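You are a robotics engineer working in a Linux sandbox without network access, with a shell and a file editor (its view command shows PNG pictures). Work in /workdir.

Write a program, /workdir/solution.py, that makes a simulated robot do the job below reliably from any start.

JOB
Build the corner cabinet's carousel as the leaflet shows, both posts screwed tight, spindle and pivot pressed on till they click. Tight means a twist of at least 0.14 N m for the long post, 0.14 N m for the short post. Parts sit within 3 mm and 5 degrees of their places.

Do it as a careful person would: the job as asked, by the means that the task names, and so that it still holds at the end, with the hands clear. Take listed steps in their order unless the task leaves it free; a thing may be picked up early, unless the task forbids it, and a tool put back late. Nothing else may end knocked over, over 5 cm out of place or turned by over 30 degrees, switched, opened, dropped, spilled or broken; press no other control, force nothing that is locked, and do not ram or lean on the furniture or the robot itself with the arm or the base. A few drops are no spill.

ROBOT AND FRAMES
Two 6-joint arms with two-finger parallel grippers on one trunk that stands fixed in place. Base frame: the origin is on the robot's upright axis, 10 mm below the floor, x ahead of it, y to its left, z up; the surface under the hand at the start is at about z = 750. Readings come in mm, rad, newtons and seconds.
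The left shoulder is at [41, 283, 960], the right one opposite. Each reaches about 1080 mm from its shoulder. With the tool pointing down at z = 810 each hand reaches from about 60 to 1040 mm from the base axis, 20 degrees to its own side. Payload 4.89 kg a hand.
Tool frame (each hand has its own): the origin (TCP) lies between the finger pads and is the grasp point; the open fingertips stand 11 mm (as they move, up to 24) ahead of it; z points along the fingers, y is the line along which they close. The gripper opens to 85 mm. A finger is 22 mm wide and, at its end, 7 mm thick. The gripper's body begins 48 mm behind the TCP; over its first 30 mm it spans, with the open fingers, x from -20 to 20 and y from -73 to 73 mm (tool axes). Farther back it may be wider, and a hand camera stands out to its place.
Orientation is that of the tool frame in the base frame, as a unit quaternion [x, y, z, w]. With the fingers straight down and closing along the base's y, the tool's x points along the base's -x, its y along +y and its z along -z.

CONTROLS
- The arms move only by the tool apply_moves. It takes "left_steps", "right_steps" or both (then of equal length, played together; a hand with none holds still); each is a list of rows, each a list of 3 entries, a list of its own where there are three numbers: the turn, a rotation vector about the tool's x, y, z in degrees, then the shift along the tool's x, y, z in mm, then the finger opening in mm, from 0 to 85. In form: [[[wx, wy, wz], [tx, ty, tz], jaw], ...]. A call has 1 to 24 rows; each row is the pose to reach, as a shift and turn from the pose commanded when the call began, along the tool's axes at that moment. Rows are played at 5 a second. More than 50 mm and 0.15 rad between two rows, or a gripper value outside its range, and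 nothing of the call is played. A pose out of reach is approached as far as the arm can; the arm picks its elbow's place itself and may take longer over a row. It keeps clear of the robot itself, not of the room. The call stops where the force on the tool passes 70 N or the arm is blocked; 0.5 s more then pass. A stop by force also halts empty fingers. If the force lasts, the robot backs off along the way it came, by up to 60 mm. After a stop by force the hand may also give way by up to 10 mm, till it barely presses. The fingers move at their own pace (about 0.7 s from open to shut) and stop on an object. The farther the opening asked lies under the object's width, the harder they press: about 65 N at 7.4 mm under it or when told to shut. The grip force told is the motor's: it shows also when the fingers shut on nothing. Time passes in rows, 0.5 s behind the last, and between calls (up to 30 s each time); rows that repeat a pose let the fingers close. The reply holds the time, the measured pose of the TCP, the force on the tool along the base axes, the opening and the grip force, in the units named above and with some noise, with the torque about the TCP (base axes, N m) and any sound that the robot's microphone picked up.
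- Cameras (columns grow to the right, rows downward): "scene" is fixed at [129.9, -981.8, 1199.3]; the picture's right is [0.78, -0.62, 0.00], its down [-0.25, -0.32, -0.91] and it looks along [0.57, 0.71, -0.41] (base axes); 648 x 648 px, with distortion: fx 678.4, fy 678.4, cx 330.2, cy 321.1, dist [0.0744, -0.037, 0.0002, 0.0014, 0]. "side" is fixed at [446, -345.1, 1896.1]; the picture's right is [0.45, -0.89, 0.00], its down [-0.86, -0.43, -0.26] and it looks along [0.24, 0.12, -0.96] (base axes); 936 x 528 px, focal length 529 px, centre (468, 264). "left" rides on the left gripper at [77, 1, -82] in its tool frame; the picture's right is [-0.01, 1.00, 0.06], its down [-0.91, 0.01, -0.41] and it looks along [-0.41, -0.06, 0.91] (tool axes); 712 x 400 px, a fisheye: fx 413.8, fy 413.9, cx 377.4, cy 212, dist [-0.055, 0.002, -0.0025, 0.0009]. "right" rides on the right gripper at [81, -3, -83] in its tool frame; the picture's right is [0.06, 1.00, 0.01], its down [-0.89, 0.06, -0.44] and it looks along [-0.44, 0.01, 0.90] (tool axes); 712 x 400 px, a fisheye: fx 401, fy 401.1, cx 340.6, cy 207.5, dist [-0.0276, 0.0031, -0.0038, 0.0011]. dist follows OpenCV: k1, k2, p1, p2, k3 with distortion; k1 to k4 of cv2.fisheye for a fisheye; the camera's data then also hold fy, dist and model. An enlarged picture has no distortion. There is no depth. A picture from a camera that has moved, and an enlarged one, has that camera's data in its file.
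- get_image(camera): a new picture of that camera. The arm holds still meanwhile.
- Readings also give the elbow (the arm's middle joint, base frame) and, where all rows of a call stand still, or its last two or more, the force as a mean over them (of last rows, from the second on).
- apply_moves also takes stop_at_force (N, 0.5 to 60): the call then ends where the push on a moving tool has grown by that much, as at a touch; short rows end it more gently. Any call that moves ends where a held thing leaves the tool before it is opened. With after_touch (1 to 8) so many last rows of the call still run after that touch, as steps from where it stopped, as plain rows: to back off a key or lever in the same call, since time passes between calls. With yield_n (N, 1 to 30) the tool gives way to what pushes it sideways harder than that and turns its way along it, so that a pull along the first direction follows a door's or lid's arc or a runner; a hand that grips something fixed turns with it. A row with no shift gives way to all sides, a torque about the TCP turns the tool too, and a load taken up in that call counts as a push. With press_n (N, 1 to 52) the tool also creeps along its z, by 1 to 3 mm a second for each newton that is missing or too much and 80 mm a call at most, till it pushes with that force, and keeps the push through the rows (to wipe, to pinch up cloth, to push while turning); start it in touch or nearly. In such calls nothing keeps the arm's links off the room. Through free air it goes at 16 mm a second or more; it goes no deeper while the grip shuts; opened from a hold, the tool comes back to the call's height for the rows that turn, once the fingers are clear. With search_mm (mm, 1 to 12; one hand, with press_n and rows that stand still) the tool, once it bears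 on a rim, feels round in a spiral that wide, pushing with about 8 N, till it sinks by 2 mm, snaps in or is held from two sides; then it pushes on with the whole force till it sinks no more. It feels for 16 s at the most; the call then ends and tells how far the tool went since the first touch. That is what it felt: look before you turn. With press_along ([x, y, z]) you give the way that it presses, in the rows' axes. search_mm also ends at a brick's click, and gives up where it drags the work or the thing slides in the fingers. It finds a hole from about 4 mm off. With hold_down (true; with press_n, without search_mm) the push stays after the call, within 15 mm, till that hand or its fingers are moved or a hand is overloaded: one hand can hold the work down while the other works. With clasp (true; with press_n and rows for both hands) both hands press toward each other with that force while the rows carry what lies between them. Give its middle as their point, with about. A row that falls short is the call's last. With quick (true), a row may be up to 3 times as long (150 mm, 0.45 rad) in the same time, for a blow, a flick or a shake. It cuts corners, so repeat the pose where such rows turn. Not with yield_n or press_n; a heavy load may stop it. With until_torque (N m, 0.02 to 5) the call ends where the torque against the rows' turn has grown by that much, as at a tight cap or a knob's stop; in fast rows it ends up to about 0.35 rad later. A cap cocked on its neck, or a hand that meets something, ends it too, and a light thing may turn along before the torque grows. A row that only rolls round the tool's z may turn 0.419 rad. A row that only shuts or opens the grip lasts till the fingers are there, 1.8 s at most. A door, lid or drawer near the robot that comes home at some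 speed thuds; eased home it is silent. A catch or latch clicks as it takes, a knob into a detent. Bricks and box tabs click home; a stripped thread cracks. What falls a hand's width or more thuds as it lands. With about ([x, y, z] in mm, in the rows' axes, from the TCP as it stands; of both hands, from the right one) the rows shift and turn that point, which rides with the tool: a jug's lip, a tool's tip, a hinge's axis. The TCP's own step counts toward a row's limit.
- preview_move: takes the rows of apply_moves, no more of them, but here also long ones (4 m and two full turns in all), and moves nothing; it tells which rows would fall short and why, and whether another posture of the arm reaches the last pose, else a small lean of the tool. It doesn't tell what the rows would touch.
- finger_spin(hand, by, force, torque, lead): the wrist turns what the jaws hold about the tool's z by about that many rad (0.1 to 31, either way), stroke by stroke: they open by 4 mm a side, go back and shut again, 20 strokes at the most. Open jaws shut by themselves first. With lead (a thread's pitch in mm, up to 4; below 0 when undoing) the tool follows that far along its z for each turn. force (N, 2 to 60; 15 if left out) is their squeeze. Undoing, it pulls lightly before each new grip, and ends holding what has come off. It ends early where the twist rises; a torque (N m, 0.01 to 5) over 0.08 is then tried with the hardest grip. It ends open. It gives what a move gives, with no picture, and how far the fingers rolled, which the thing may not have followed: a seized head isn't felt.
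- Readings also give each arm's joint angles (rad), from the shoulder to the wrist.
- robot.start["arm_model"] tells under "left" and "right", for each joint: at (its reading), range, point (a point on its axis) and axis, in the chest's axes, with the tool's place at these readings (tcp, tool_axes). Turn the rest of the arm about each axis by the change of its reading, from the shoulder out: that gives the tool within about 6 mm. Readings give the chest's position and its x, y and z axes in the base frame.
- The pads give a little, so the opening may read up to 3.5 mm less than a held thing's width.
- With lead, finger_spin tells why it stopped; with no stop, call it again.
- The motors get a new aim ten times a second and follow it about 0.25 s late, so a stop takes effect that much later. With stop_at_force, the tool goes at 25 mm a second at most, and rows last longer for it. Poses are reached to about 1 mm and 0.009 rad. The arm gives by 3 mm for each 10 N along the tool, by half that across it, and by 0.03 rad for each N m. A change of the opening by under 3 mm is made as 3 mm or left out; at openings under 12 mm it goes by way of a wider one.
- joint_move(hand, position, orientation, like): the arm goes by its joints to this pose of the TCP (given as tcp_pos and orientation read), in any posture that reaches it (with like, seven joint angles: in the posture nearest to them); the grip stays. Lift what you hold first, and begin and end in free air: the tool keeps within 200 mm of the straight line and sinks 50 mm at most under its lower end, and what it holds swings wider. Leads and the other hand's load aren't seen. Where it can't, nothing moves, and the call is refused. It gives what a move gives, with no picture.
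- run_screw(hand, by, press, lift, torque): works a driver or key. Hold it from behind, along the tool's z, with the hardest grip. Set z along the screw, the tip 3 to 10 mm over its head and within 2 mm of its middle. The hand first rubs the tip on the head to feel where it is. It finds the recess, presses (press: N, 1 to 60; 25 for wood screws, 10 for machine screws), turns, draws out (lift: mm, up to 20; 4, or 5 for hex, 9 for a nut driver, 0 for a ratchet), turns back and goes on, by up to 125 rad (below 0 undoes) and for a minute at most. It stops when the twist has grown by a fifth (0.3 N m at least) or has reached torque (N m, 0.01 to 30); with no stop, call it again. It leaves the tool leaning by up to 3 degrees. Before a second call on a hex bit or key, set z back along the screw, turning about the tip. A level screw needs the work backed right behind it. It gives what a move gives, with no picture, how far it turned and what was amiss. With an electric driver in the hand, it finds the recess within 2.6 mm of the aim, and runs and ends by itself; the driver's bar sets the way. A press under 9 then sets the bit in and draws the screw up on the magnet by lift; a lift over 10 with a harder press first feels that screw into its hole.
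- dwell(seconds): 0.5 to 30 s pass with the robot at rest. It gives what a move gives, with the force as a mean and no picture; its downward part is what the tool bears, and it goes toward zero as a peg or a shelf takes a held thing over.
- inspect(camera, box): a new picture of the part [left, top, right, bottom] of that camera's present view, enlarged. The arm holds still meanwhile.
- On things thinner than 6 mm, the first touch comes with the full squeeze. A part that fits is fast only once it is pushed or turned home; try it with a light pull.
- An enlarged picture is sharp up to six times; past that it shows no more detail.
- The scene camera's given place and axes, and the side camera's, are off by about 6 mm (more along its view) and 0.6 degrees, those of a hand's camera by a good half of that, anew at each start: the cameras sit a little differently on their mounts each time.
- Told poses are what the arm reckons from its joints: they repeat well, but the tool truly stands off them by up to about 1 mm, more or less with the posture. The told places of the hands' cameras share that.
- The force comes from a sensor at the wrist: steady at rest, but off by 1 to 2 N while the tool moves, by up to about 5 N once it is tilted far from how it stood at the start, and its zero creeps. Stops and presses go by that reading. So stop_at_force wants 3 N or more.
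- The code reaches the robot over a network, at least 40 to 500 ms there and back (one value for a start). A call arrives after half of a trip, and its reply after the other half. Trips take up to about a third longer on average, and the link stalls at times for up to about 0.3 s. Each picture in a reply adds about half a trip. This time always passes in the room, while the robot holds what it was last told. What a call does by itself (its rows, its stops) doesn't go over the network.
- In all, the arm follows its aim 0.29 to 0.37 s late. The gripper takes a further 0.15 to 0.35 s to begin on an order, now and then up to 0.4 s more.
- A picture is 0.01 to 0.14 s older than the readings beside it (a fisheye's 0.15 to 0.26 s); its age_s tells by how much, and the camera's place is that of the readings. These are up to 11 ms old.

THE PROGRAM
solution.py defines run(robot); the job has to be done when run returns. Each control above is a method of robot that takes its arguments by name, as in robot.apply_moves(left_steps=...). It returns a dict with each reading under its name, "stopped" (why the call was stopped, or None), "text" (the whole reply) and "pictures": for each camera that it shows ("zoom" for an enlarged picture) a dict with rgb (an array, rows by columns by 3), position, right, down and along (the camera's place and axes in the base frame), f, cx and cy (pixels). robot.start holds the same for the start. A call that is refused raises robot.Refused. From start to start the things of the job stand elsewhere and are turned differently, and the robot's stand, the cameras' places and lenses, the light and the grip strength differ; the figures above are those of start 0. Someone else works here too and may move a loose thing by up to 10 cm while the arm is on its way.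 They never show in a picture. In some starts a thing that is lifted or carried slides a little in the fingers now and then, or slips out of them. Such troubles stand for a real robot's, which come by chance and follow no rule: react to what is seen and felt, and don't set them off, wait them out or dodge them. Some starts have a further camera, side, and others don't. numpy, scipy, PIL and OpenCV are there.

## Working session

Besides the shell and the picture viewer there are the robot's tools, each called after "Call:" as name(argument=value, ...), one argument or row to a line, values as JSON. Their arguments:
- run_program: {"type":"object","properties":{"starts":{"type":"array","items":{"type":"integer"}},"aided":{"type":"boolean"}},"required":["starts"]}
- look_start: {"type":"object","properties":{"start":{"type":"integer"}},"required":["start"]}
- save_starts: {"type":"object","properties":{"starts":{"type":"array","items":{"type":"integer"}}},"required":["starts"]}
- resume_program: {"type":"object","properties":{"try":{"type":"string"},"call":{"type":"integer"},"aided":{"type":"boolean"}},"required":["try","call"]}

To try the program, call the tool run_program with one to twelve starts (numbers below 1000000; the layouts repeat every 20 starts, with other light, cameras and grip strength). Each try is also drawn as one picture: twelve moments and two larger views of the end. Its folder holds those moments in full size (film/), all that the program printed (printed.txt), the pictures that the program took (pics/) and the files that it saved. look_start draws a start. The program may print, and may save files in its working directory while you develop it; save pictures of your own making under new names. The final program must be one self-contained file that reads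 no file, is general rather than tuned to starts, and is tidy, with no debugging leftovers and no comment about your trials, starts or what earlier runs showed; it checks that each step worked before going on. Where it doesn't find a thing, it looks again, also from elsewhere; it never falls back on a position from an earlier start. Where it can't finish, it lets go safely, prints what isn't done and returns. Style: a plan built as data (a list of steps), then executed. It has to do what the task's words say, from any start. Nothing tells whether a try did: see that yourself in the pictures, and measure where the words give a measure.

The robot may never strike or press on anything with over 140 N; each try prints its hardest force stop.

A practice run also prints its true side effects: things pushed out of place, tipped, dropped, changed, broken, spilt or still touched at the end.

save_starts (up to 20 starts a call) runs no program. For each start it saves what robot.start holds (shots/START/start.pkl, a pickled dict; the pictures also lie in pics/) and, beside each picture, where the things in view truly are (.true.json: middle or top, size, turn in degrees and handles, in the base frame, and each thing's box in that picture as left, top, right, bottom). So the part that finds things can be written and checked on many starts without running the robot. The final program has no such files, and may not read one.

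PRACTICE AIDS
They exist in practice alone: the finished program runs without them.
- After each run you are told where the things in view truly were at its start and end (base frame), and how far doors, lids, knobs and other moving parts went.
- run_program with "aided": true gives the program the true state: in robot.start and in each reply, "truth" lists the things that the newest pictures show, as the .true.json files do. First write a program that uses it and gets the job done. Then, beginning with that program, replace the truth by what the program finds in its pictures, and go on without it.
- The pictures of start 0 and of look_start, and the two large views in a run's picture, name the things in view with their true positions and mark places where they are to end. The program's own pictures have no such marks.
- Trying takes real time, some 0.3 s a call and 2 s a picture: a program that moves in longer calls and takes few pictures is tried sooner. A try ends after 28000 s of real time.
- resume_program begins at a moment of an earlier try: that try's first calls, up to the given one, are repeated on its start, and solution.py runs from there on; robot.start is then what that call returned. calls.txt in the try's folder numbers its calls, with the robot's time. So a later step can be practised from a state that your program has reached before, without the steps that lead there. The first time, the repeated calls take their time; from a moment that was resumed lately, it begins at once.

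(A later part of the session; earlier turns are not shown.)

```bash
cd /workdir && cat src/e_*.py src/f_*.py
```

```text
# ------------------------------------------------------------------ survey

STOCK = {"divider": 8, "lock ring": 2, "bearing": 2, "sleeve": 1, "pivot": 1,
         "long post": 1, "spindle": 1, "short post": 1}
SUNK = {"divider": 18, "sleeve": 18, "long post": 18, "short post": 17.5, "spindle": 16}  # into their trays
DECKS = {"tray": 22, "base": 18, "shelf": 3.2}  # what a part can lie on, and how high
OTHER_FACES = {"divider": (45, 90, 135), "sleeve": (90,), "long post": (90,), "short post": (90,),
               "spindle": (90,), "pivot": (68, 180)}  # tilts at which a part also rests
SURE, FAIR, LIKELY = 0.62, 0.54, 0.45  # grades of support
PLAIN_SHELF = Shape(SHAPES["shelf"].tubes[:2], colour="pale", patches=SHAPES["shelf"].patches)
PLAIN_HUB = Shape(SHAPES["shelf"].tubes[:1])
HUB = shelf_shape(rim=False)


def overview(bench, arm, turn=0.0):
    """A picture of the whole bench from high up."""
    place = np.array([arm.shoulder[0] + 390, 0.6 * arm.shoulder[1], bench.level + 450])
    bench.travel(arm, Pose(place, attitude(turn, 10)), WIDEST)
    return arm.look(place + (100, 0, -450), 480)


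def spot_shelves(bench):
    """Rough places of the two shelves, the left one first."""
    found = []
    for turn, arm in itertools.product((0, 25, -25), bench.arms):
        view = overview(bench, arm, turn)
        for scale in (0.91, 0.95, 0.99, 1.03, 1.07):
            model = Part(np.append(arm.aim.pos[:2], bench.level), np.eye(3), "shelf", PLAIN_SHELF, scale)
            found += hunt(view, model, 900, 3)
        found.sort(key=lambda pair: -pair[0])
        shelves = [part for support, part in found if support > 0.45]
        shelves = shelves[:1] + [part for part in shelves if length(part.pos - shelves[0].pos) > 250][:1]
        if len(shelves) == 2 and arm is bench.arms[1]:
            return sorted(shelves, key=lambda part: -part.pos[1])
    raise Trouble("the shelves were not found")


def calibrate(bench, arm, rough):
    """Measure a shelf from many sides, and with it how camera and wrist truly sit."""
    sides = [(0, -15, 430), (0, 30, 240), (0, 0, 200), (-80, 0, 200), (-45, 30, 260), (-80, 0, 380),
             (80, 0, 380), (80, 0, 200), (45, 30, 260)]
    arm.set_error(np.zeros(8))
    views = []
    for turn, tilt, distance in sides:
        pose = arm.viewpoint(rough.top, arm.bearing(rough.top) + turn, tilt, distance)
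        if bench.room(arm, pose) > 20 and bench.route(arm, pose):
            bench.travel(arm, pose)
            views.append(arm.look(rough.top, 170 if distance > 300 else 60))
            if len(views) == 1:
                rough = snap(views, rough, 120)
    if len(views) < 5:
        raise Trouble("too few views of a shelf")
    error, shelf = solve_camera(views, rough)
    views = [view.corrected(error) for view in views]
    if min(view.support(shelf) for view in views) < 0.55:
        raise Trouble("the views of a shelf don't agree")
    arm.set_error(error)
    arm.white = float(np.percentile(views[0].warmth(shelf.pos + level_grid(80, 10)), 30))
    return shelf


def hub_pixel(view, rough):
    """Where the top of a shelf's hub is in the picture, whatever its distance."""
    hub = replace(rough, shape=PLAIN_HUB)
    hubs = [snap([view], hub.shifted(share * (hub.top - view.eye)), 30) for share in np.linspace(-0.18, 0.18, 13)]
    return view.project(max(hubs, key=lambda part: view.agreement(part, np.zeros((1, 3)), 0.5)[0]).top)


def solve_camera(views, rough):
    """The camera's error and the shelf, with its size, that make the views agree."""
    pixels = [hub_pixel(view, rough) for view in views]

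    def hub_misfit(x):
        misfits = [view.corrected(x[:6]).project(rough.top + x[6:]) - pixel for view, pixel in zip(views, pixels)]
        return np.append(misfits, x[:6] / (4, 4, 6, 0.5, 0.5, 0.5))

    def resized(part, factor):
        return replace(part, pos=part.top + factor * (part.pos - part.top), scale=part.scale * factor)

    def likeness(part):
        return sum(view.corrected(error).agreement(part, np.zeros((1, 3)), 1.0)[0] for view in views)

    def solved(x):
        return error + x[:8], resized(shelf.moved(x[8:11], UP * x[11]), 1 + x[12] / 100)

    first = least_squares(hub_misfit, np.zeros(9), loss="soft_l1", f_scale=3).x
    error, shelf = np.append(first[:6], (0, 0)), rough.shifted(first[6:])
    sigma = [3, 3, 3, 0.4, 0.4, 0.4, 0.2, 0.2, 5, 5, 5, 3, 2]
    for shape, swing, spread in ((HUB, 45, 0.08), (HUB, 3, 0.02), (SHAPES["shelf"], 3, 0.02)):
        shelf = replace(shelf, shape=shape)
        shelf = max((shelf.moved(turn=UP * yaw) for yaw in spaced(-swing, swing, 0.3 + swing / 50)), key=likeness)
        shelf = max((resized(shelf, 1 + change) for change in np.linspace(-spread, spread, 15)), key=likeness)
        error, shelf = solved(fit(lambda x: [(view.corrected(solved(x)[0]), solved(x)[1]) for view in views],
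                                  sigma, (2, 1.5, 1, 0.6, 0.5)))
    return error, shelf


def resting_places(bench, kind, centre, reach, usual):
    """Each way in which a part can rest near centre: a model of it, and a test of where it can.

    The usual way is upright in a tray, or on the bench for what is too big for that.
    """
    decks = bench.of_kind(*DECKS)
    homes = bench.of_kind("tray") if kind in STOCK else [None]
    grounds = homes if usual or kind not in STOCK else [None, *decks]
    for ground, tilt in itertools.product(grounds, (0,) if usual else (0, *OTHER_FACES.get(kind, ()))):
        if ground is not None and length((ground.pos - centre)[:2]) > reach + ground.radius / 2:
            continue
        height = bench.level if ground is None else ground.at(DECKS[ground.kind])[2]
        model = bench.model(kind, centre, rotation((tilt, 0, 0)), SUNK.get(kind, 0) if usual else 0)
        lowest = model.skin[:, 2].min() + model.sunk * model.scale

        def allowed(places, ground=ground, height=height):
            below = np.c_[places[:, :2], np.full(len(places), height - 1)]
            borne = True if ground is None else ground.distance(below) < 0
            return borne & np.all([(part.distance(places) > 2) & (part.distance(below + 3 * UP) > 0)
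                                   for part in bench.parts], axis=0)

        yield model.shifted(np.append((centre - model.middle)[:2], height - lowest)), allowed


def rate(bench, views, part):
    """Fit a part to all the views that show it; gives how well they support it, and the part."""
    shares = [view.shows(part.marks).mean() for view in views]
    known = any(length(other.middle - part.middle) < 10 for other in bench.of_kind(part.kind))
    if known or max(shares) < 0.6 or any(other.distance(part.marks).min() < -4 for other in bench.parts):
        return 0.0, part
    views = [view for view, share in zip(views, shares) if share >= 0.6]
    part = settle(views, part, rise=0.5, reaches=(1.5, 0.7))
    return backing(views, part) * min(1.0, max(shares) / 0.8), part


def sightings(bench, views, kind, count):
    """Rated parts of a kind: first those that stand as usual, then those that lie about, then those that lean."""
    for usual in (True, False):
        hits = [(support * view.shows(part.marks).mean(), part, view) for view in views
                for model, allowed in resting_places(bench, kind, view.point, view.radius, usual)
                for support, part in hunt(view, model, 1.3 * view.radius, count + 3, allowed)]
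        yield [rate(bench, views, part) for support, part, _ in hits if support > 0.2]
    leads = sorted(hits, key=lambda hit: -hit[0])[:6]
    yield [rate(bench, views, tumble(sorted(views, key=lambda other: other is not view), part))
           for _, part, view in leads]


def take_stock(bench, views, kind, count, stages=2):
    """Up to count more parts of a kind, as the views show them."""
    found = []
    for view in views:
        view.blockers = [solid for solid in view.blockers if solid.kind == "fingers"] + bench.parts
    for stage, rated in zip(range(stages), sightings(bench, views, kind, count)):
        found += [(support - 0.08 * (stage == 2), part) for support, part in rated]  # a free fit always looks better
        chosen = []
        for support, part in sorted(found, key=lambda pair: -pair[0]):
            if len(chosen) < count and all(other.distance(part.middle) > 18 for _, other in chosen):
                chosen.append((support, part))
        if len(chosen) == count and chosen[-1][0] > SURE:
            break
    return [part for support, part in chosen if support > LIKELY]


def find_tray(bench, arm, near):
    """Find a tray, taking care over its ends, which look much like the dividers in it."""
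    view = bench.glance(arm, near, 300)
    for tray in take_stock(bench, [view], "tray", 1, stages=1):
        shifts = tray.rot[:, 1] * spaced(-180, 180, 0.7)[:, None]
        slid = settle([view], tray.shifted(shifts[view.agreement(tray, shifts, 1, alone=True).argmax()]))
        return max(tray, slid, key=view.support)
    return search(bench, "tray", near)


def survey(bench):
    """Calibrate both cameras and find everything on the bench."""
    for arm, rough in zip(bench.arms, spot_shelves(bench)):
        bench.park(bench.other(arm))
        bench.loose.append(persist(calibrate, bench, arm, rough))
    left, right = bench.loose
    middle = (left.pos + right.pos) / 2
    bench.level, bench.scale = middle[2], (left.scale + right.scale) / 2
    bench.forward = heading(left.pos - right.pos) - 90
    ahead, leftward, _ = yawed(bench.forward).T
    views = []
    for arm, shelf in zip(bench.arms[::-1], (right, left)):
        bench.park(bench.other(arm))
        if not bench.built:
            bench.built.append(search(bench, "base", middle))
            leaflet = Part(middle + 470 * ahead + 130 * UP, rotation(-60 * leftward) @ yawed(bench.forward),
                           "leaflet", SHAPES["leaflet"])
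            view = bench.glance(arm, middle + 400 * ahead + 80 * UP, 400, tilt=25)
            bench.fixtures.append(snap([view], leaflet, 160, 15))
        tray = find_tray(bench, arm, (middle + 3 * shelf.pos) / 4 + 280 * ahead)
        bench.fixtures.append(tray)
        views += [bench.glance(arm, tray.world((0, along, 50)), 165, distance=400) for along in (-130, 0, 130)]
    for kind, count in STOCK.items():
        bench.loose += take_stock(bench, views, kind, count)


def focus(part):
    """The point to look at on a part, and how much round it to take in."""
    point = part.at(max(part.shape.height - 25, part.shape.height / 2)) if part.upright else part.middle
    return point, 60 if part.upright and part.shape.period is None else part.radius + 15


def examine(bench, arm, part):
    """Look closely at a part from two sides; gives it as found."""
    views = bench.watch(arm, *focus(part), part)
    guesses = [part] if part.upright else [part, part.moved(turn=180 * UP)]
    support, found = max((pinpoint(views, guess, 10, 6, 3 if len(views) > 1 else 0) for guess in guesses),
                         key=lambda pair: pair[0])
    if support < LIKELY:
        raise Missing(part)
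    return found


def search(bench, kind, near):
    """Look for one more part of a kind, first round near and then all over the bench."""
    near = np.append(near[:2], bench.level + 30)
    spots = near + level_grid(660, 220) @ yawed(bench.forward).T
    spots = [spot for spot in spots if min(length(part.pos - spot) - part.radius for part in bench.parts) < 120]
    for spot in [near, *sorted(spots, key=lambda spot: length(spot - near))][:14]:
        with contextlib.suppress(Trouble):
            for part in take_stock(bench, bench.glances(spot, 200 if SHAPES[kind].radius < 100 else 290), kind, 1, 3):
                return examine(bench, next(arm for arm in bench.arms_for(spot) if arm.load is None), part)
    raise Trouble(f"no {kind} was found")


def persist(action, *arguments, tries=3):
    """Repeat an action that runs into trouble."""
    for _ in range(tries - 1):
        with contextlib.suppress(Trouble):
            return action(*arguments)
    return action(*arguments)


# ------------------------------------------------------------------ grasps

@dataclass(frozen=True)
class Grip:
    """How a kind of part is held while upright."""
    width: float
    tip: float  # height of the fingers' lowest corner above the part's foot
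    depth: float  # from the fingertips to where the part's axis crosses the pads
    tilts: tuple  # of the tool, the best first


GRIPS = {
    "long post": Grip(25, 136, 14, (0, 15, 30, 45)),
    "short post": Grip(25, 52, 14, (0, 15, 30, 45)),
    "sleeve": Grip(34, 72, 14, (0, 15, 30, 45)),
    "bearing": Grip(52, 1.2, 9, (0, 20, 40)),
    "lock ring": Grip(62, 1.5, 9, (0, 20, 40)),
    "shelf": Grip(48.8, 9, 13, (40,)),
    "divider": Grip(4, 30, 12, (0, 12, -12, 24, -24, 36)),
    "spindle": Grip(23, 19, 13, (0, 20, 40)),
    "pivot": Grip(42, 8, 11, (0, 20, 40)),
}
COLUMN = ("base", "long post", "short post", "spindle")  # what the other parts go onto
HOVER = 14.0  # a part waits this high over what it goes onto
DROP = 7.0  # a part may be let go this high over its seat
BACK_OFF = 40.0  # the hand comes and goes this far along its fingers


def width_of(part):
    return GRIPS[part.kind].width * part.scale


def backed_off(pose):
    return pose.shifted(-BACK_OFF * pose.rot[:, 2])


def column(bench):
    return [part for part in bench.built if part.kind in COLUMN][-1]


def mount_for(bench, kind):
    """The built part that a kind of part goes onto."""
    return [part for part in bench.built if part.kind == "shelf"][-1] if kind == "divider" else column(bench)


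def hover_height(bench, seat):
    return mount_for(bench, seat.kind).top[2] + HOVER - seat.pos[2]


def top_grasps(part, grip):
    """Ways to hold a part from its top: how awkward each is, the tool's pose and the width held."""
    width = width_of(part)
    yaws = {"divider": (0, 180), "shelf": (45, 135, 225, 315)}.get(part.kind, range(0, 360, 12))
    for yaw, tilt in itertools.product(yaws, grip.tilts):
        rot = attitude(yaw, tilt)
        contact = UP * (grip.tip * part.scale + np.abs(rot[2]) @ (11, 0, grip.depth))
        pose = Pose(contact - rot[:, 2] * (fingertip(width) - grip.depth), rot)
        yield 4 * abs(tilt), pose.carried(ORIGIN, part), width


def edge_grasps(part):
    """The same for a divider on its face, between its top and its bottom edge."""
    face = rotation((-90 * np.sign(part.rot[2, 1]), 0, 0))
    for (along, height), end, yaw in itertools.product(((14, 54), (54, 36)), (1, -1), (0, 180)):
        rot, width = face @ attitude(yaw, 0), height * part.scale
        pose = Pose(part.scale * np.array([end * along, 0, height / 2]) - rot[:, 2] * (fingertip(width) - 1.2), rot)
        yield 100 + along, pose.carried(ORIGIN, part), width


def side_grasps(part):
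    """The same for a round part on its side: across it, with the tool leaning along it, or end to end."""
    grip, width, span = GRIPS[part.kind], width_of(part), part.shape.height * part.scale
    depths = (0, width / 2 - 1.5), (30, 5.0)  # of the pads' lowest corner under the part's axis
    tilts = 0, 15, -15, 25, -25, 35, -35, 45, -45, 55, -55
    for yaw, tilt, (cost, depth), share in itertools.product((0, 180), tilts, depths, (0, -0.12, -0.24, 0.1)):
        rot = attitude(heading(part.rot[:, 2]) + yaw, tilt)
        sin, _, cos = np.abs(rot[2])
        inward = min(11, depth / 2 / max(sin, 0.01))
        contact = (np.sign(tilt) * (11 - inward), 0, fingertip(width) - (depth - inward * sin) / cos)
        place = part.at(grip.tip + grip.depth + share * part.shape.height)
        if not cost or abs(tilt) < 20:
            yield cost + abs(tilt) / 4 + 100 * abs(share), Pose(place - rot @ contact, rot), width
    for yaw in (90, -90) if span < 68 and not part.askew else ():
        rot = attitude(heading(part.rot[:, 2]) + yaw, 0)
        yield 150, Pose(part.middle + UP * (fingertip(span) - 7), rot), span


def grasps(part):
    """All the ways to hold a part, as it rests, from above."""
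    grip, rise = GRIPS[part.kind], part.rot[2, 2]
    ways = list(top_grasps(part, grip))
    if part.kind == "divider":
        ways += edge_grasps(part) if abs(part.rot[2, 1]) > 0.5 else []
    elif rise < -0.8:
        ways += top_grasps(part.moved(turn=180 * part.rot[:, 0]), replace(grip, tip=1, tilts=(45, -45)))
    elif rise < 0.8:
        ways += side_grasps(part)
    return [(cost, pose, width) for cost, pose, width in ways if pose.rot[2, 2] < -0.5]


def cheapest(options, surcharge):
    """The least total cost and its option, among pairs of base cost and option.

    surcharge gives an option's further cost, which is slow to reckon, and what to keep of it.
    """
    best = np.inf, None
    for cost, option in sorted(options, key=lambda pair: pair[0]):
        if cost >= best[0]:
            break
        more, result = surcharge(option)
        if cost + more < best[0]:
            best = cost + more, result
    return best


def crowding(bench, arm, pose, opening, lift, ignore=()):
    """The cost of working at pose, backing off from it and rising by lift; infinite where that can't be done."""
    if bench.room(arm, pose, opening, ignore=ignore, bare=True) < 0.2:
        return np.inf
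    poses = [backed_off(pose), *(pose.shifted(UP * height) for height in spaced(10, lift, 50))]
    room = min(bench.room(arm, other, opening, ignore=ignore, bare=True) for other in poses)
    snug = bench.room(arm, pose, min(WIDEST, opening + 4), ignore=ignore, bare=True) < 0.2
    return np.inf if room < 0.2 else 14 * max(0.0, 8 - room) + 60 * snug


def best_seat(bench, arm, load, seats):
    """The cost of putting a load into the handiest of the seats, and that seat."""
    opening = width_of(load) + 8
    liked = 50 if load.kind.endswith("post") else 0  # leaves room to start the thread
    options = []
    for seat in seats:
        pose = ORIGIN.carried(load, seat)
        if pose.rot[2, 2] < -0.4:
            options.append((abs(arm.roll(pose) - liked) / 2 + 60 * (1 + pose.rot[2, 2]), (pose, seat)))

    def surcharge(option):
        pose, seat = option
        if bench.room(arm, pose.shifted(UP * (DROP - 2)), width_of(load), bare=True) < 0:
            return np.inf, None
        return crowding(bench, arm, pose, opening, max(0, hover_height(bench, seat)) + 20), seat

    return cheapest(options, surcharge)


def plan_grasp(bench, arm, part, seats):
    """The best pose, opening and width for arm to take the part and put it into one of the seats, or None."""
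    known = {}

    def surcharge(option):
        pose, opening, _ = option
        load = part.carried(pose, ORIGIN)
        key = tuple(np.append(load.pos, 100 * load.rot[:, 0 if part.shape.period else 2:]).round())
        if key not in known and bench.room(arm, pose, opening, [part]) > 0:
            known[key] = best_seat(bench, arm, load, seats)[0]
        if known.get(key, np.inf) == np.inf:
            return np.inf, None
        return known[key] + crowding(bench, arm, pose, opening, part.sunk + 45, [part]) + bench.misgivings(pose), option

    options = [(cost + abs(arm.roll(pose)) / 2 + extra, (pose, max(width + gap, 15), width))
               for cost, pose, width in grasps(part) for gap, extra in ((11, 0), (5, 25))]
    return cheapest(options, surcharge)[1]


def set_down(part, place):
    """The part, turned as it is, resting on the bench at place."""
    return replace(part.shifted(place - np.append(part.middle[:2], part.skin[:, 2].min())), sunk=0.0)


def taking_over(taker, part, giver):
    """The pose in which an arm takes a divider by its top, beside the fingers that are at the pose giver."""
    aside = -16 * np.sign(part.local(giver.pos)[0]) * part.rot[:, 0]
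    poses = [pose.shifted(aside) for cost, pose, _ in top_grasps(part, GRIPS[part.kind]) if not cost]
    return min(poses, key=lambda pose: abs(taker.roll(pose)))


def stopovers(bench, arm, part, seats):
    """Where arm may bring a part that lies awkwardly, so that it can be taken anew and put into one of the seats.

    A divider is held out to the other hand; other parts are laid on a vacant stretch of the bench.
    """
    if part.kind == "divider":
        place, lean = (arm.shoulder[0] + 480, 0, bench.level + 370), rotation((45 * np.sign(arm.shoulder[1]), 0, 0))
        return [bench.model(part.kind, place, lean @ yawed(turn)) for turn in (0, 180)]
    if part.rot[2, 2] < 0.8:
        part = replace(part, rot=rotation((88 if part.kind == "pivot" else 90, 0, 0)))
    places = []
    for place, turn in itertools.product(bench.vacant, range(0, 360, 30)):
        laid = set_down(part.moved(turn=UP * turn), place)
        grasp = plan_grasp(bench, arm, laid, seats)
        if grasp and abs(arm.roll(grasp[0])) < 100:
            places += [laid.moved(turn=spin * laid.rot[:, 2]) for spin in range(0, 360, 6)]
    return places


def plan_push(bench, arm, part):
    """The poses from and to which the shut fingers push a part into the open, or None."""
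    around = np.array([yawed(turn)[:, 0] * gap + 3 * UP for turn in range(0, 360, 45) for gap in (8, 20)])
    inland = np.mean([other.pos for other in [*bench.of_kind("tray"), bench.built[0]]], axis=0)
    low, high = part.skin[:, 2].min(), part.skin[:, 2].max()
    options = []
    for turn, stroke in itertools.product(range(0, 360, 15), (45, 95)):
        yaw = heading(part.rot[:, np.abs(part.rot[2]).argmin()]) + turn
        way, across, _ = yawed(yaw).T
        pushed = part.shifted(stroke * way)
        hemmed = np.any([other.distance(pushed.marks + around[:, None]) < 0 for other in bench.besides(part)], (0, 2))
        cost = 300 * hemmed.mean() + stroke / 3 + length(pushed.middle - inland) / 5
        rot = attitude(arm.bearing(part.pos) + wrap(yaw + 90 - arm.bearing(part.pos), 180), 0)
        for tip in np.linspace(low + 1, high - 2.5, 4):
            met = part.skin[(part.skin[:, 2] > tip) & (np.abs((part.skin - part.middle) @ across) < 13)]
            if len(met):
                behind = part.middle + way * (((met - part.middle) @ way).min() - 13)
                start = Pose(np.append(behind[:2], tip + fingertip(0)), rot)
                options.append((cost + (tip - low) / 2 + bench.misgivings(start), (start, start.shifted(stroke * way))))

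    def surcharge(option):
        start, end = option
        clear = crowding(bench, arm, start, 0, 40) < np.inf and all(
            bench.room(arm, pose, 0, [part]) > 0.5 for pose in [*sweep(start, end, 8), backed_off(end)])
        return 0 if clear else np.inf, option

    return cheapest(options, surcharge)[1]
```

```bash
cd /workdir && cat src/g_*.py
```

```text
# ------------------------------------------------------- finding and fetching

def seats_for(bench, step):
    """The step's part in its place, in every turn that will do."""
    foot = np.append(column(bench).pos[:2], bench.built[0].at(step.height)[2])
    if step.kind == "divider":
        shelf = mount_for(bench, step.kind)
        slots = [shelf.rot @ yawed(90 * quarter) for quarter in range(4)]
        slots = [(shelf.at(DECKS["shelf"]) + 80.5 * shelf.scale * slot[:, 0], slot) for slot in slots]
        free = [pair for pair in slots if all(length(part.pos - pair[0]) > 30 for part in bench.built)]
        foot, slot = max(free, key=lambda pair: pair[0][1])
        return [bench.model(step.kind, foot, slot @ yawed(turn)) for turn in (0, 180)]
    turns = range(0, 360, 90 if step.kind == "shelf" else 15)
    return [bench.model(step.kind, foot, bench.built[0].rot @ yawed(turn)) for turn in turns]


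def follow_mount(bench, mount, found):
    """Move what is built so far to where its part mount was found."""
    was = copy.copy(mount)
    riders = bench.built[bench.built.index(mount):] if mount.shape.period else []
    for part in bench.built:
        part.put(part.carried(was, found) if part in riders else part.shifted(found.pos - was.pos))


def relocate(bench, part):
    """Find a part again that has been moved, alone or with what bears it."""
    trays = [tray for tray in bench.of_kind("tray") if tray.distance(part.pos) < 3]
    if part in bench.built:
        bearer, group = [other for other in bench.built if other.kind in DECKS][-1], bench.built
    elif trays:
        bearer, group = trays[0], [other for other in bench.parts if trays[0].distance(other.pos) < 3]
    else:
        bearer, group = part, [part]
    views = bench.glances(bearer.middle, bearer.radius + 120)
    for view in views:
        view.blockers = [solid for solid in view.blockers if solid not in group]
    support, found = pinpoint(views, bearer, 120, 45)
    moved = support > LIKELY and length(found.marks - bearer.marks).max() > 4
    if moved and bearer.kind in DECKS:
        was = copy.copy(bearer)
        for other in group:
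            other.put(other.carried(was, found))
    elif part in bench.loose:
        bench.loose.remove(part)
        bench.loose.append(search(bench, part.kind, part.pos))


def choose(bench, step):
    """A loose part for the step, a fallen one before the others, and the arm to bring it."""
    seats = seats_for(bench, step)
    if not [part for part in bench.loose if part.kind == step.kind]:
        bench.loose.append(search(bench, step.kind, seats[0].pos))
    leftward = (seats[0].pos - column(bench).pos)[1]
    plans = [lambda arm, part: plan_grasp(bench, arm, part, seats),
             lambda arm, part: plan_grasp(bench, arm, part, stopovers(bench, arm, part, seats)),
             lambda arm, part: not part.sunk and plan_push(bench, arm, part)]

    def effort(option):
        plan, arm, part = option
        wrong_side = step.kind == "divider" and leftward * arm.shoulder[1] < 0
        return (part.upright and not part.askew, plans.index(plan),
                length(part.pos - arm.shoulder) + 400 * wrong_side + 500 * (arm is not bench.arms_for(part.pos)[0])
                + length(arm.aim.pos - seats[0].pos) / 4)

    options = itertools.product(plans, bench.arms, [part for part in bench.loose if part.kind == step.kind])
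    for plan, arm, part in sorted(options, key=effort):
        with bench.supposing_parked(bench.other(arm)):
            if plan(arm, part):
                return part, arm
    raise Trouble(f"no {step.kind} can be brought to its place")


def fetch(bench, step):
    """Take up a part for the step, by way of a stopover if it lies awkwardly; gives the arm that holds it."""
    part, arm = choose(bench, step)
    bench.park(bench.other(arm))
    if step.kind == "shelf":  # once held, it hides the post
        follow_mount(bench, column(bench), examine(bench, arm, column(bench)))
    seats = seats_for(bench, step)
    part.put(examine(bench, arm, part))
    if not plan_grasp(bench, arm, part, seats):
        places = stopovers(bench, arm, part, seats)
        if not plan_grasp(bench, arm, part, places):
            push(bench, arm, part)
            raise Missing(part)
        take(bench, arm, part, places)
        part = best_seat(bench, arm, arm.load, places)[1] or part
        if step.kind == "divider":
            return hand_over(bench, arm, part)
        arm.source = part
        put_back(bench, arm)
        part.put(examine(bench, arm, part))
    take(bench, arm, part, seats)
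    return arm


def push(bench, arm, part):
    """Push a part that can't be grasped where it lies into the open."""
    stroke = plan_push(bench, arm, part)
    if stroke is None:
        raise Trouble(f"the {part.kind} can't be got at")
    start, end = stroke
    bench.failed.append(start)
    arm.set_jaw(0)
    bench.travel(arm, backed_off(start))
    if not arm.play(sweep(arm.aim, start, 4), stop_at_force=5):
        arm.play(sweep(start, end, 4), stop_at_force=3.5)
    arm.play(sweep(arm.aim, backed_off(arm.aim), 8))


def hand_over(bench, giver, place):
    """Hold a divider out at place and have the other hand take it; gives that arm."""
    taker, width = bench.other(giver), width_of(place)
    bench.travel(giver, ORIGIN.carried(giver.load, place))
    held = giver.held
    pose = taking_over(taker, held, giver.pose)
    bench.travel(taker, backed_off(backed_off(pose)), width + 14)
    if not taker.play(sweep(taker.aim, pose, 5), stop_at_force=5):
        taker.set_jaw(0)
    if not taker.grips(width):
        let_go(taker)
        bench.park(taker)
        put_back(bench, giver)
        raise Trouble(f"the {place.kind} wasn't taken over")
    taker.load = held.carried(taker.pose, ORIGIN)
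    taker.source = set_down(replace(held, rot=np.eye(3)), bench.vacant[0])
    let_go(giver)
    bench.park(giver)
    return taker


def take(bench, arm, part, seats):
    """Grasp the part so that it can go into one of the seats, and lift it."""
    grasp = plan_grasp(bench, arm, part, seats)
    if grasp is None:
        raise Trouble(f"the {part.kind} can't be grasped")
    seize(bench, arm, part, *grasp)
    bench.loose.remove(part)
    arm.load, arm.source, arm.clicks = replace(part.carried(arm.pose, ORIGIN), sunk=0.0), part, 0
    start = arm.aim
    if arm.play(sweep(start, start.shifted(UP * 10), 4)) or arm.read("force")[2] < -12:
        arm.play(sweep(arm.aim, start, 4))
        bench.loose.append(part)
        let_go(arm)
        raise Trouble(f"the {part.kind} doesn't come free")
    lift = next((h for h in range(20, 240, 10) if not 0 > bench.room(arm, start.shifted(UP * h)) - 12 > -99), 40)
    arm.glide(sweep(arm.aim, start.shifted(UP * lift), 8), jaw=0)


def seize(bench, arm, part, pose, opening, width):
    """Bring the open fingers round the part and shut them."""
    arm.set_jaw(opening)
    bench.travel(arm, backed_off(pose))
    view = arm.look(*focus(part), bench.besides(part))
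    if len(view.outline(part)[0]) > 40 and pinpoint([view], part, 3)[0] < 0.35:
        raise Missing(part)
    if arm.play(sweep(arm.aim, pose, 5), stop_at_force=6):
        arm.play([arm.aim.shifted(UP * 0.8)])
    if length(arm.pose.pos - pose.pos) < 3.3:
        arm.set_jaw(width - 3.5 if part.kind == "shelf" else 0)  # a hard grip would lever a shelf against the bench
        if arm.grips(width):
            return
        arm.set_jaw(opening)
    bench.failed.append(pose)
    arm.play(sweep(arm.aim, backed_off(arm.aim), 14))
    raise Missing(part)


# ----------------------------------------------------------------- placing

def fit_load(views, held, tool, slid):
    """Fit a held part, which may have slid between the pads; gives its support, and the part."""
    sigma = [0.3, 0.7, 0.3, 0.5, 0.2, 0.5]
    if slid:
        held, sigma = snap(views, held, 15, 20, tool[:, [2, 0, 1]]), [2, 1, 2, 0.5, 2, 0.5]
    x = fit(lambda x: [(view, held.moved(tool @ x[:3], tool @ x[3:])) for view in views], sigma)
    held = held.moved(tool @ x[:3], tool @ x[3:])
    return backing(views, held), held


def regard_load(bench, arm):
    """Measure with the hand's own camera how the load lies; gives whether that could be made out."""
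    held, tool = arm.held, arm.pose.rot
    eye = arm.camera.carried(ORIGIN, arm.pose).pos
    rays = unit((replace(held, shape=HUB) if held.kind == "shelf" else held).marks - eye)
    middle = unit(rays.min(0) + rays.max(0))
    view = arm.look(eye + 100 * middle, 100 * length(rays - middle).max() + 12, bench.parts)
    view.blockers.pop()
    drops = -UP * spaced(1.5, 24, 0.5)[:, None]
    sagged = held.shifted(drops[view.agreement(held, drops, 0.5).argmax()])
    support, held = max([fit_load([view], held, tool, slid=False), fit_load([view], sagged, tool, slid=False)],
                        key=lambda pair: pair[0] - 0.04 * (length(pair[1].pos - held.pos) > 1.5))
    if support > FAIR:
        arm.load = held.carried(arm.pose, ORIGIN)
    return support > FAIR


def ask_other_hand(bench, arm, mount):
    """Measure the load against the mount under it with the other hand's camera."""
    held, helper = arm.held, bench.other(arm)
    point = (held.middle + mount.top) / 2
    views = bench.watch(helper, point, length(point - held.middle) + held.radius, held, tilts=(25, 40, 55, 70))
    bench.park(helper)
    support, found = fit_load(views, held, arm.pose.rot, slid=True)
    if support < LIKELY:
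        raise Trouble(f"the {held.kind} can't be made out in the fingers")
    for view in views:
        view.blockers = [found if solid is mount else solid for solid in view.blockers]
    support, seen = pinpoint(views, mount, 3)
    arm.load = found.shifted((mount.pos - seen.pos) * (support > LIKELY)).carried(arm.pose, ORIGIN)


def regard_mount(bench, arm, seat, above):
    """Go to the pose above by way of another side, and measure from both what the load goes onto."""
    mount = mount_for(bench, seat.kind)
    sides = [above.turned(UP * turn, mount.pos) for turn in (50, -50, 35, -35)]
    sides = [pose for pose in sides if bench.room(arm, pose) > 5]
    sides.sort(key=lambda pose: abs(arm.roll(pose) - arm.roll(arm.aim)) + abs(arm.roll(pose) - arm.roll(above)))
    point, radius = (mount.top - 12 * UP, 50) if seat.kind != "divider" else ((2 * seat.middle + mount.top) / 3, 100)
    views = []
    for pose in [*sides[:1], above]:
        bench.travel(arm, pose)
        views.append(arm.look(point, radius, bench.besides(mount)))
    support, found = pinpoint(views, mount, 15, 10 if mount.kind == "shelf" else 0, 1.5)
    if support < LIKELY:
        raise Missing(mount)
    follow_mount(bench, mount, found if mount.kind == "shelf" else replace(found, rot=mount.rot))


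def line_up(bench, arm, step, doubtful):
    """Bring the load over its seat and measure both; gives the seat."""
    bench.park(bench.other(arm))
    _, seat = best_seat(bench, arm, arm.load, seats_for(bench, step))
    if seat is None:
        put_back(bench, arm)
        raise Trouble(f"the {step.kind} can't be put in as it is held")
    mount = mount_for(bench, step.kind)
    was = copy.copy(mount)
    above = ORIGIN.carried(arm.load, seat).shifted(UP * (hover_height(bench, seat) + 18))
    if step.kind == "shelf":
        bench.travel(arm, above)
    else:
        regard_mount(bench, arm, seat, above)
    if not regard_load(bench, arm) or doubtful:
        ask_other_hand(bench, arm, mount)
    return seat.carried(was, mount)


def lower(bench, arm, step, seat):
    """Let the load down into its seat, feeling round for the way in where it catches."""
    mouth, proud = hover_height(bench, seat) - HOVER, step.proud * bench.scale
    deep = proud + np.clip(mouth - 24, 2.5, 13)  # from here on, nothing but its seat can stop it
    end, force, creep = (0.7, 4, 1.2) if seat.kind == "divider" else (min(proud, 4) - 4, 8, 1.5)
    if seat.kind == "spindle":  # the pads may meet the post before it is down
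        deep = DROP

    def over(height):
        return ORIGIN.carried(arm.load, seat).shifted(UP * height)

    def height_left():
        return arm.held.pos[2] - seat.pos[2]

    arm.glide(sweep(arm.aim, over(mouth + 10), 15))
    offsets = [np.zeros(3)] + [yawed(turn)[:, 0] * size for size in (1.1, 2.2) for turn in (0, 180, 60, 240, 120, 300)]
    for index, offset in enumerate(offsets):
        heights = [height_left()]
        while heights[-1] > end:
            slow = heights[-1] > mouth - 24 or heights[-1] < deep
            heights.append(max(end, heights[-1] - (creep if slow else 5)))
        poses = [over(height).shifted(offset) for height in heights]
        arm.play(sweep(arm.aim, poses[0], 5) + poses[1:], stop_at_force=force)
        if height_left() > deep and index % 4 == 0:
            regard_load(bench, arm)
        if height_left() < deep:
            return
        arm.play([arm.aim.shifted(UP * 2.5)])
    arm.play(sweep(arm.aim, over(mouth + HOVER), 8))
    raise Trouble(f"the {seat.kind} doesn't go in")


def let_go(arm):
    """Open the fingers and back off."""
    arm.load = None
    arm.set_jaw(max(15, arm.opening + 9))
    arm.glide(sweep(arm.aim, backed_off(arm.aim), 14))


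def put_back(bench, arm):
    """Return the load to where it was taken from."""
    pose = ORIGIN.carried(arm.load, arm.source)
    bench.travel(arm, pose.shifted(UP * (arm.source.sunk + 25)))
    arm.play(sweep(arm.aim, pose, 3), stop_at_force=6)
    bench.loose.append(arm.source)
    let_go(arm)


# --------------------------------------------------------------- fastening

LEAD = 1.5  # of the posts' threads, in a turn
SNUG, TIGHT = 0.07, 0.35  # N m


def rest(bench, arm, seat):
    """Leave the part to its own weight."""
    let_go(arm)


def twist(arm, seat, turn, pace, **options):
    """Turn the tool clockwise about the seat's axis, following the thread; gives why it stopped."""
    start = arm.aim
    return arm.play([start.turned(-UP * angle, seat.pos).shifted(-UP * LEAD * angle / 360)
                     for angle in spaced(0, turn, pace)[1:]], **options)


def stroke_left(arm):
    return arm.roll(arm.aim) + ROLL_LIMIT - 2


def bear_down(arm, depth):
    """Aim this far under where the tool is, so that the arm's give makes the push."""
    arm.play(sweep(arm.aim, arm.aim.shifted(UP * (arm.pose.pos[2] - depth - arm.aim.pos[2])), 4))


def regrip(bench, arm, seat):
    """Take the post anew from straight above, with the wrist turned all the way back."""
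    post = replace(seat, pos=np.append(seat.pos[:2], max(seat.pos[2], arm.held.pos[2])))
    pose = Pose(next(top_grasps(post, GRIPS[post.kind]))[1].pos, attitude(arm.bearing(post.pos) + ROLL_LIMIT - 2, 0))
    bear_down(arm, 0)
    if arm.aim.rot[2, 2] < -0.995:
        arm.load = None
        arm.set_jaw(width_of(post) + 9)
        arm.glide([pose.turned(UP * angle, pose.pos) for angle in spaced(arm.roll(arm.aim) - arm.roll(pose), 0, 22)])
    else:
        let_go(arm)
        bench.travel(arm, backed_off(backed_off(pose)), width_of(post) + 25)
        arm.glide(sweep(arm.aim, pose, 8))
    arm.set_jaw(0)
    arm.load = post.carried(arm.pose, ORIGIN)


def tighten(arm, seat, torque):
    """Turn on bit by bit, pushing so that the base stays; gives whether the twist has reached torque."""
    bear_down(arm, 11)
    for _ in range(12):
        twist(arm, seat, 4, 2)
        if arm.read("ft_torque")[2] > torque:
            return True
    return False


def screw(bench, arm, seat):
    """Run a post down its thread, stroke by stroke, and tighten it."""
    turns = itertools.takewhile(lambda turn: bench.room(arm, arm.aim.turned(-UP * turn, seat.pos), bare=True) > 8,
                                range(10, 130, 10))
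    bear_down(arm, 1.5)
    twist(arm, seat, max(turns, default=0), 7.5)  # starts the thread, so that the post stands by itself
    regrip(bench, arm, seat)
    slack, snug = arm.read("ft_torque")[2], False
    for _ in range(30):
        if not snug:
            bear_down(arm, 2.5)
            snug = twist(arm, seat, min(166, stroke_left(arm)), 7, until_torque=SNUG)
        elif tighten(arm, seat, slack + TIGHT):
            bear_down(arm, 0)
            return let_go(arm)
        else:
            snug = False
        snug = snug or arm.read("ft_torque")[2] > slack + SNUG
        if stroke_left(arm) < 50:
            regrip(bench, arm, seat)
    if arm.play(sweep(arm.aim, arm.pose.shifted(UP * 15), 1), stop_at_force=10):
        let_go(arm)
    raise Trouble(f"the {seat.kind} doesn't get tight")


def press(bench, arm, seat):
    """Push a part home with the shut fingers, harder and harder till it clicks."""
    let_go(arm)
    home = Pose(seat.top + UP * fingertip(0), attitude(arm.bearing(seat.pos), 0))
    bench.loose.append(seat)
    bench.travel(arm, home.shifted(UP * 20))
    arm.set_jaw(0)
    for force in (10, 24, 40, 56, 60):
        arm.play(sweep(arm.aim, home.shifted(-UP * (force * 0.55 + 2)), 2), stop_at_force=force)
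        if arm.clicks:
            break
    arm.glide(sweep(arm.aim, home.shifted(UP * 30), 10))
    arm.set_jaw(60)
    if not arm.clicks:
        raise Trouble(f"the {seat.kind} doesn't click")
    bench.loose.remove(seat)


# -------------------------------------------------------------------- plan

@dataclass(frozen=True)
class Step:
    kind: str
    height: float  # of the part's foot over the bench, at nominal size
    fasten: object = rest
    proud: float = 0.0  # how much higher it stands before it is fastened


def tier(height):
    """A shelf on its bearing, with four dividers and a lock ring."""
    return [Step("bearing", height), Step("shelf", height + 10),
            *(Step("divider", height + 13) for _ in range(4)), Step("lock ring", height + 50)]


PLAN = [
    Step("long post", 32, screw, 8),
    *tier(32),
    Step("sleeve", 94),
    Step("short post", 202, screw, 7),
    *tier(194),
    Step("spindle", 270, press, 2),
    Step("pivot", 310, press, 2),
]


def confirm(bench, arm, seat):
    """Check that a part sits in its seat, and count it as built."""
    found = examine(bench, arm, seat)
    if length(found.pos - seat.pos) > 3:
        bench.loose.append(found)
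        raise Trouble(f"the {seat.kind} doesn't sit in its place")
    bench.built.append(seat)
    if seat.kind in COLUMN:
        follow_mount(bench, seat, found)
    else:
        seat.put(found)


def fit_part(bench, step):
    """One attempt at a step; it goes on with a part that is still held from the last."""
    holders = [arm for arm in bench.arms if arm.load is not None]
    arm = holders[0] if holders else fetch(bench, step)
    seat = line_up(bench, arm, step, doubtful=bool(holders))
    lower(bench, arm, step, seat)
    step.fasten(bench, arm, seat)
    confirm(bench, arm, seat)
    if step.kind == "shelf":
        bench.vacant.append(arm.source.pos)


def carry_out(bench, step):
    """Do a step, finding again what has gone astray on the way."""
    try:
        fit_part(bench, step)
    except Missing as trouble:
        if trouble.part in bench.parts:
            relocate(bench, trouble.part)
        else:
            bench.loose.append(search(bench, step.kind, trouble.part.middle))
        raise


def withdraw(bench):
    """Put down what is held and take the hands out of the way."""
    for arm in sorted(bench.arms, key=lambda arm: arm.load is not None):
        if arm.load is not None:
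            with contextlib.suppress(Trouble):
                put_back(bench, arm)
        with contextlib.suppress(Trouble):
            persist(bench.park, arm)


def run(robot):
    bench = Bench(robot)
    remaining = list(PLAN)
    try:
        survey(bench)
        while remaining:
            persist(carry_out, bench, remaining[0], tries=5)
            remaining.pop(0)
        print("The carousel is built.")
    except Trouble as trouble:
        print(f"Stopped, as {trouble}. Not fitted: {', '.join(step.kind for step in remaining)}.")
    withdraw(bench)
```

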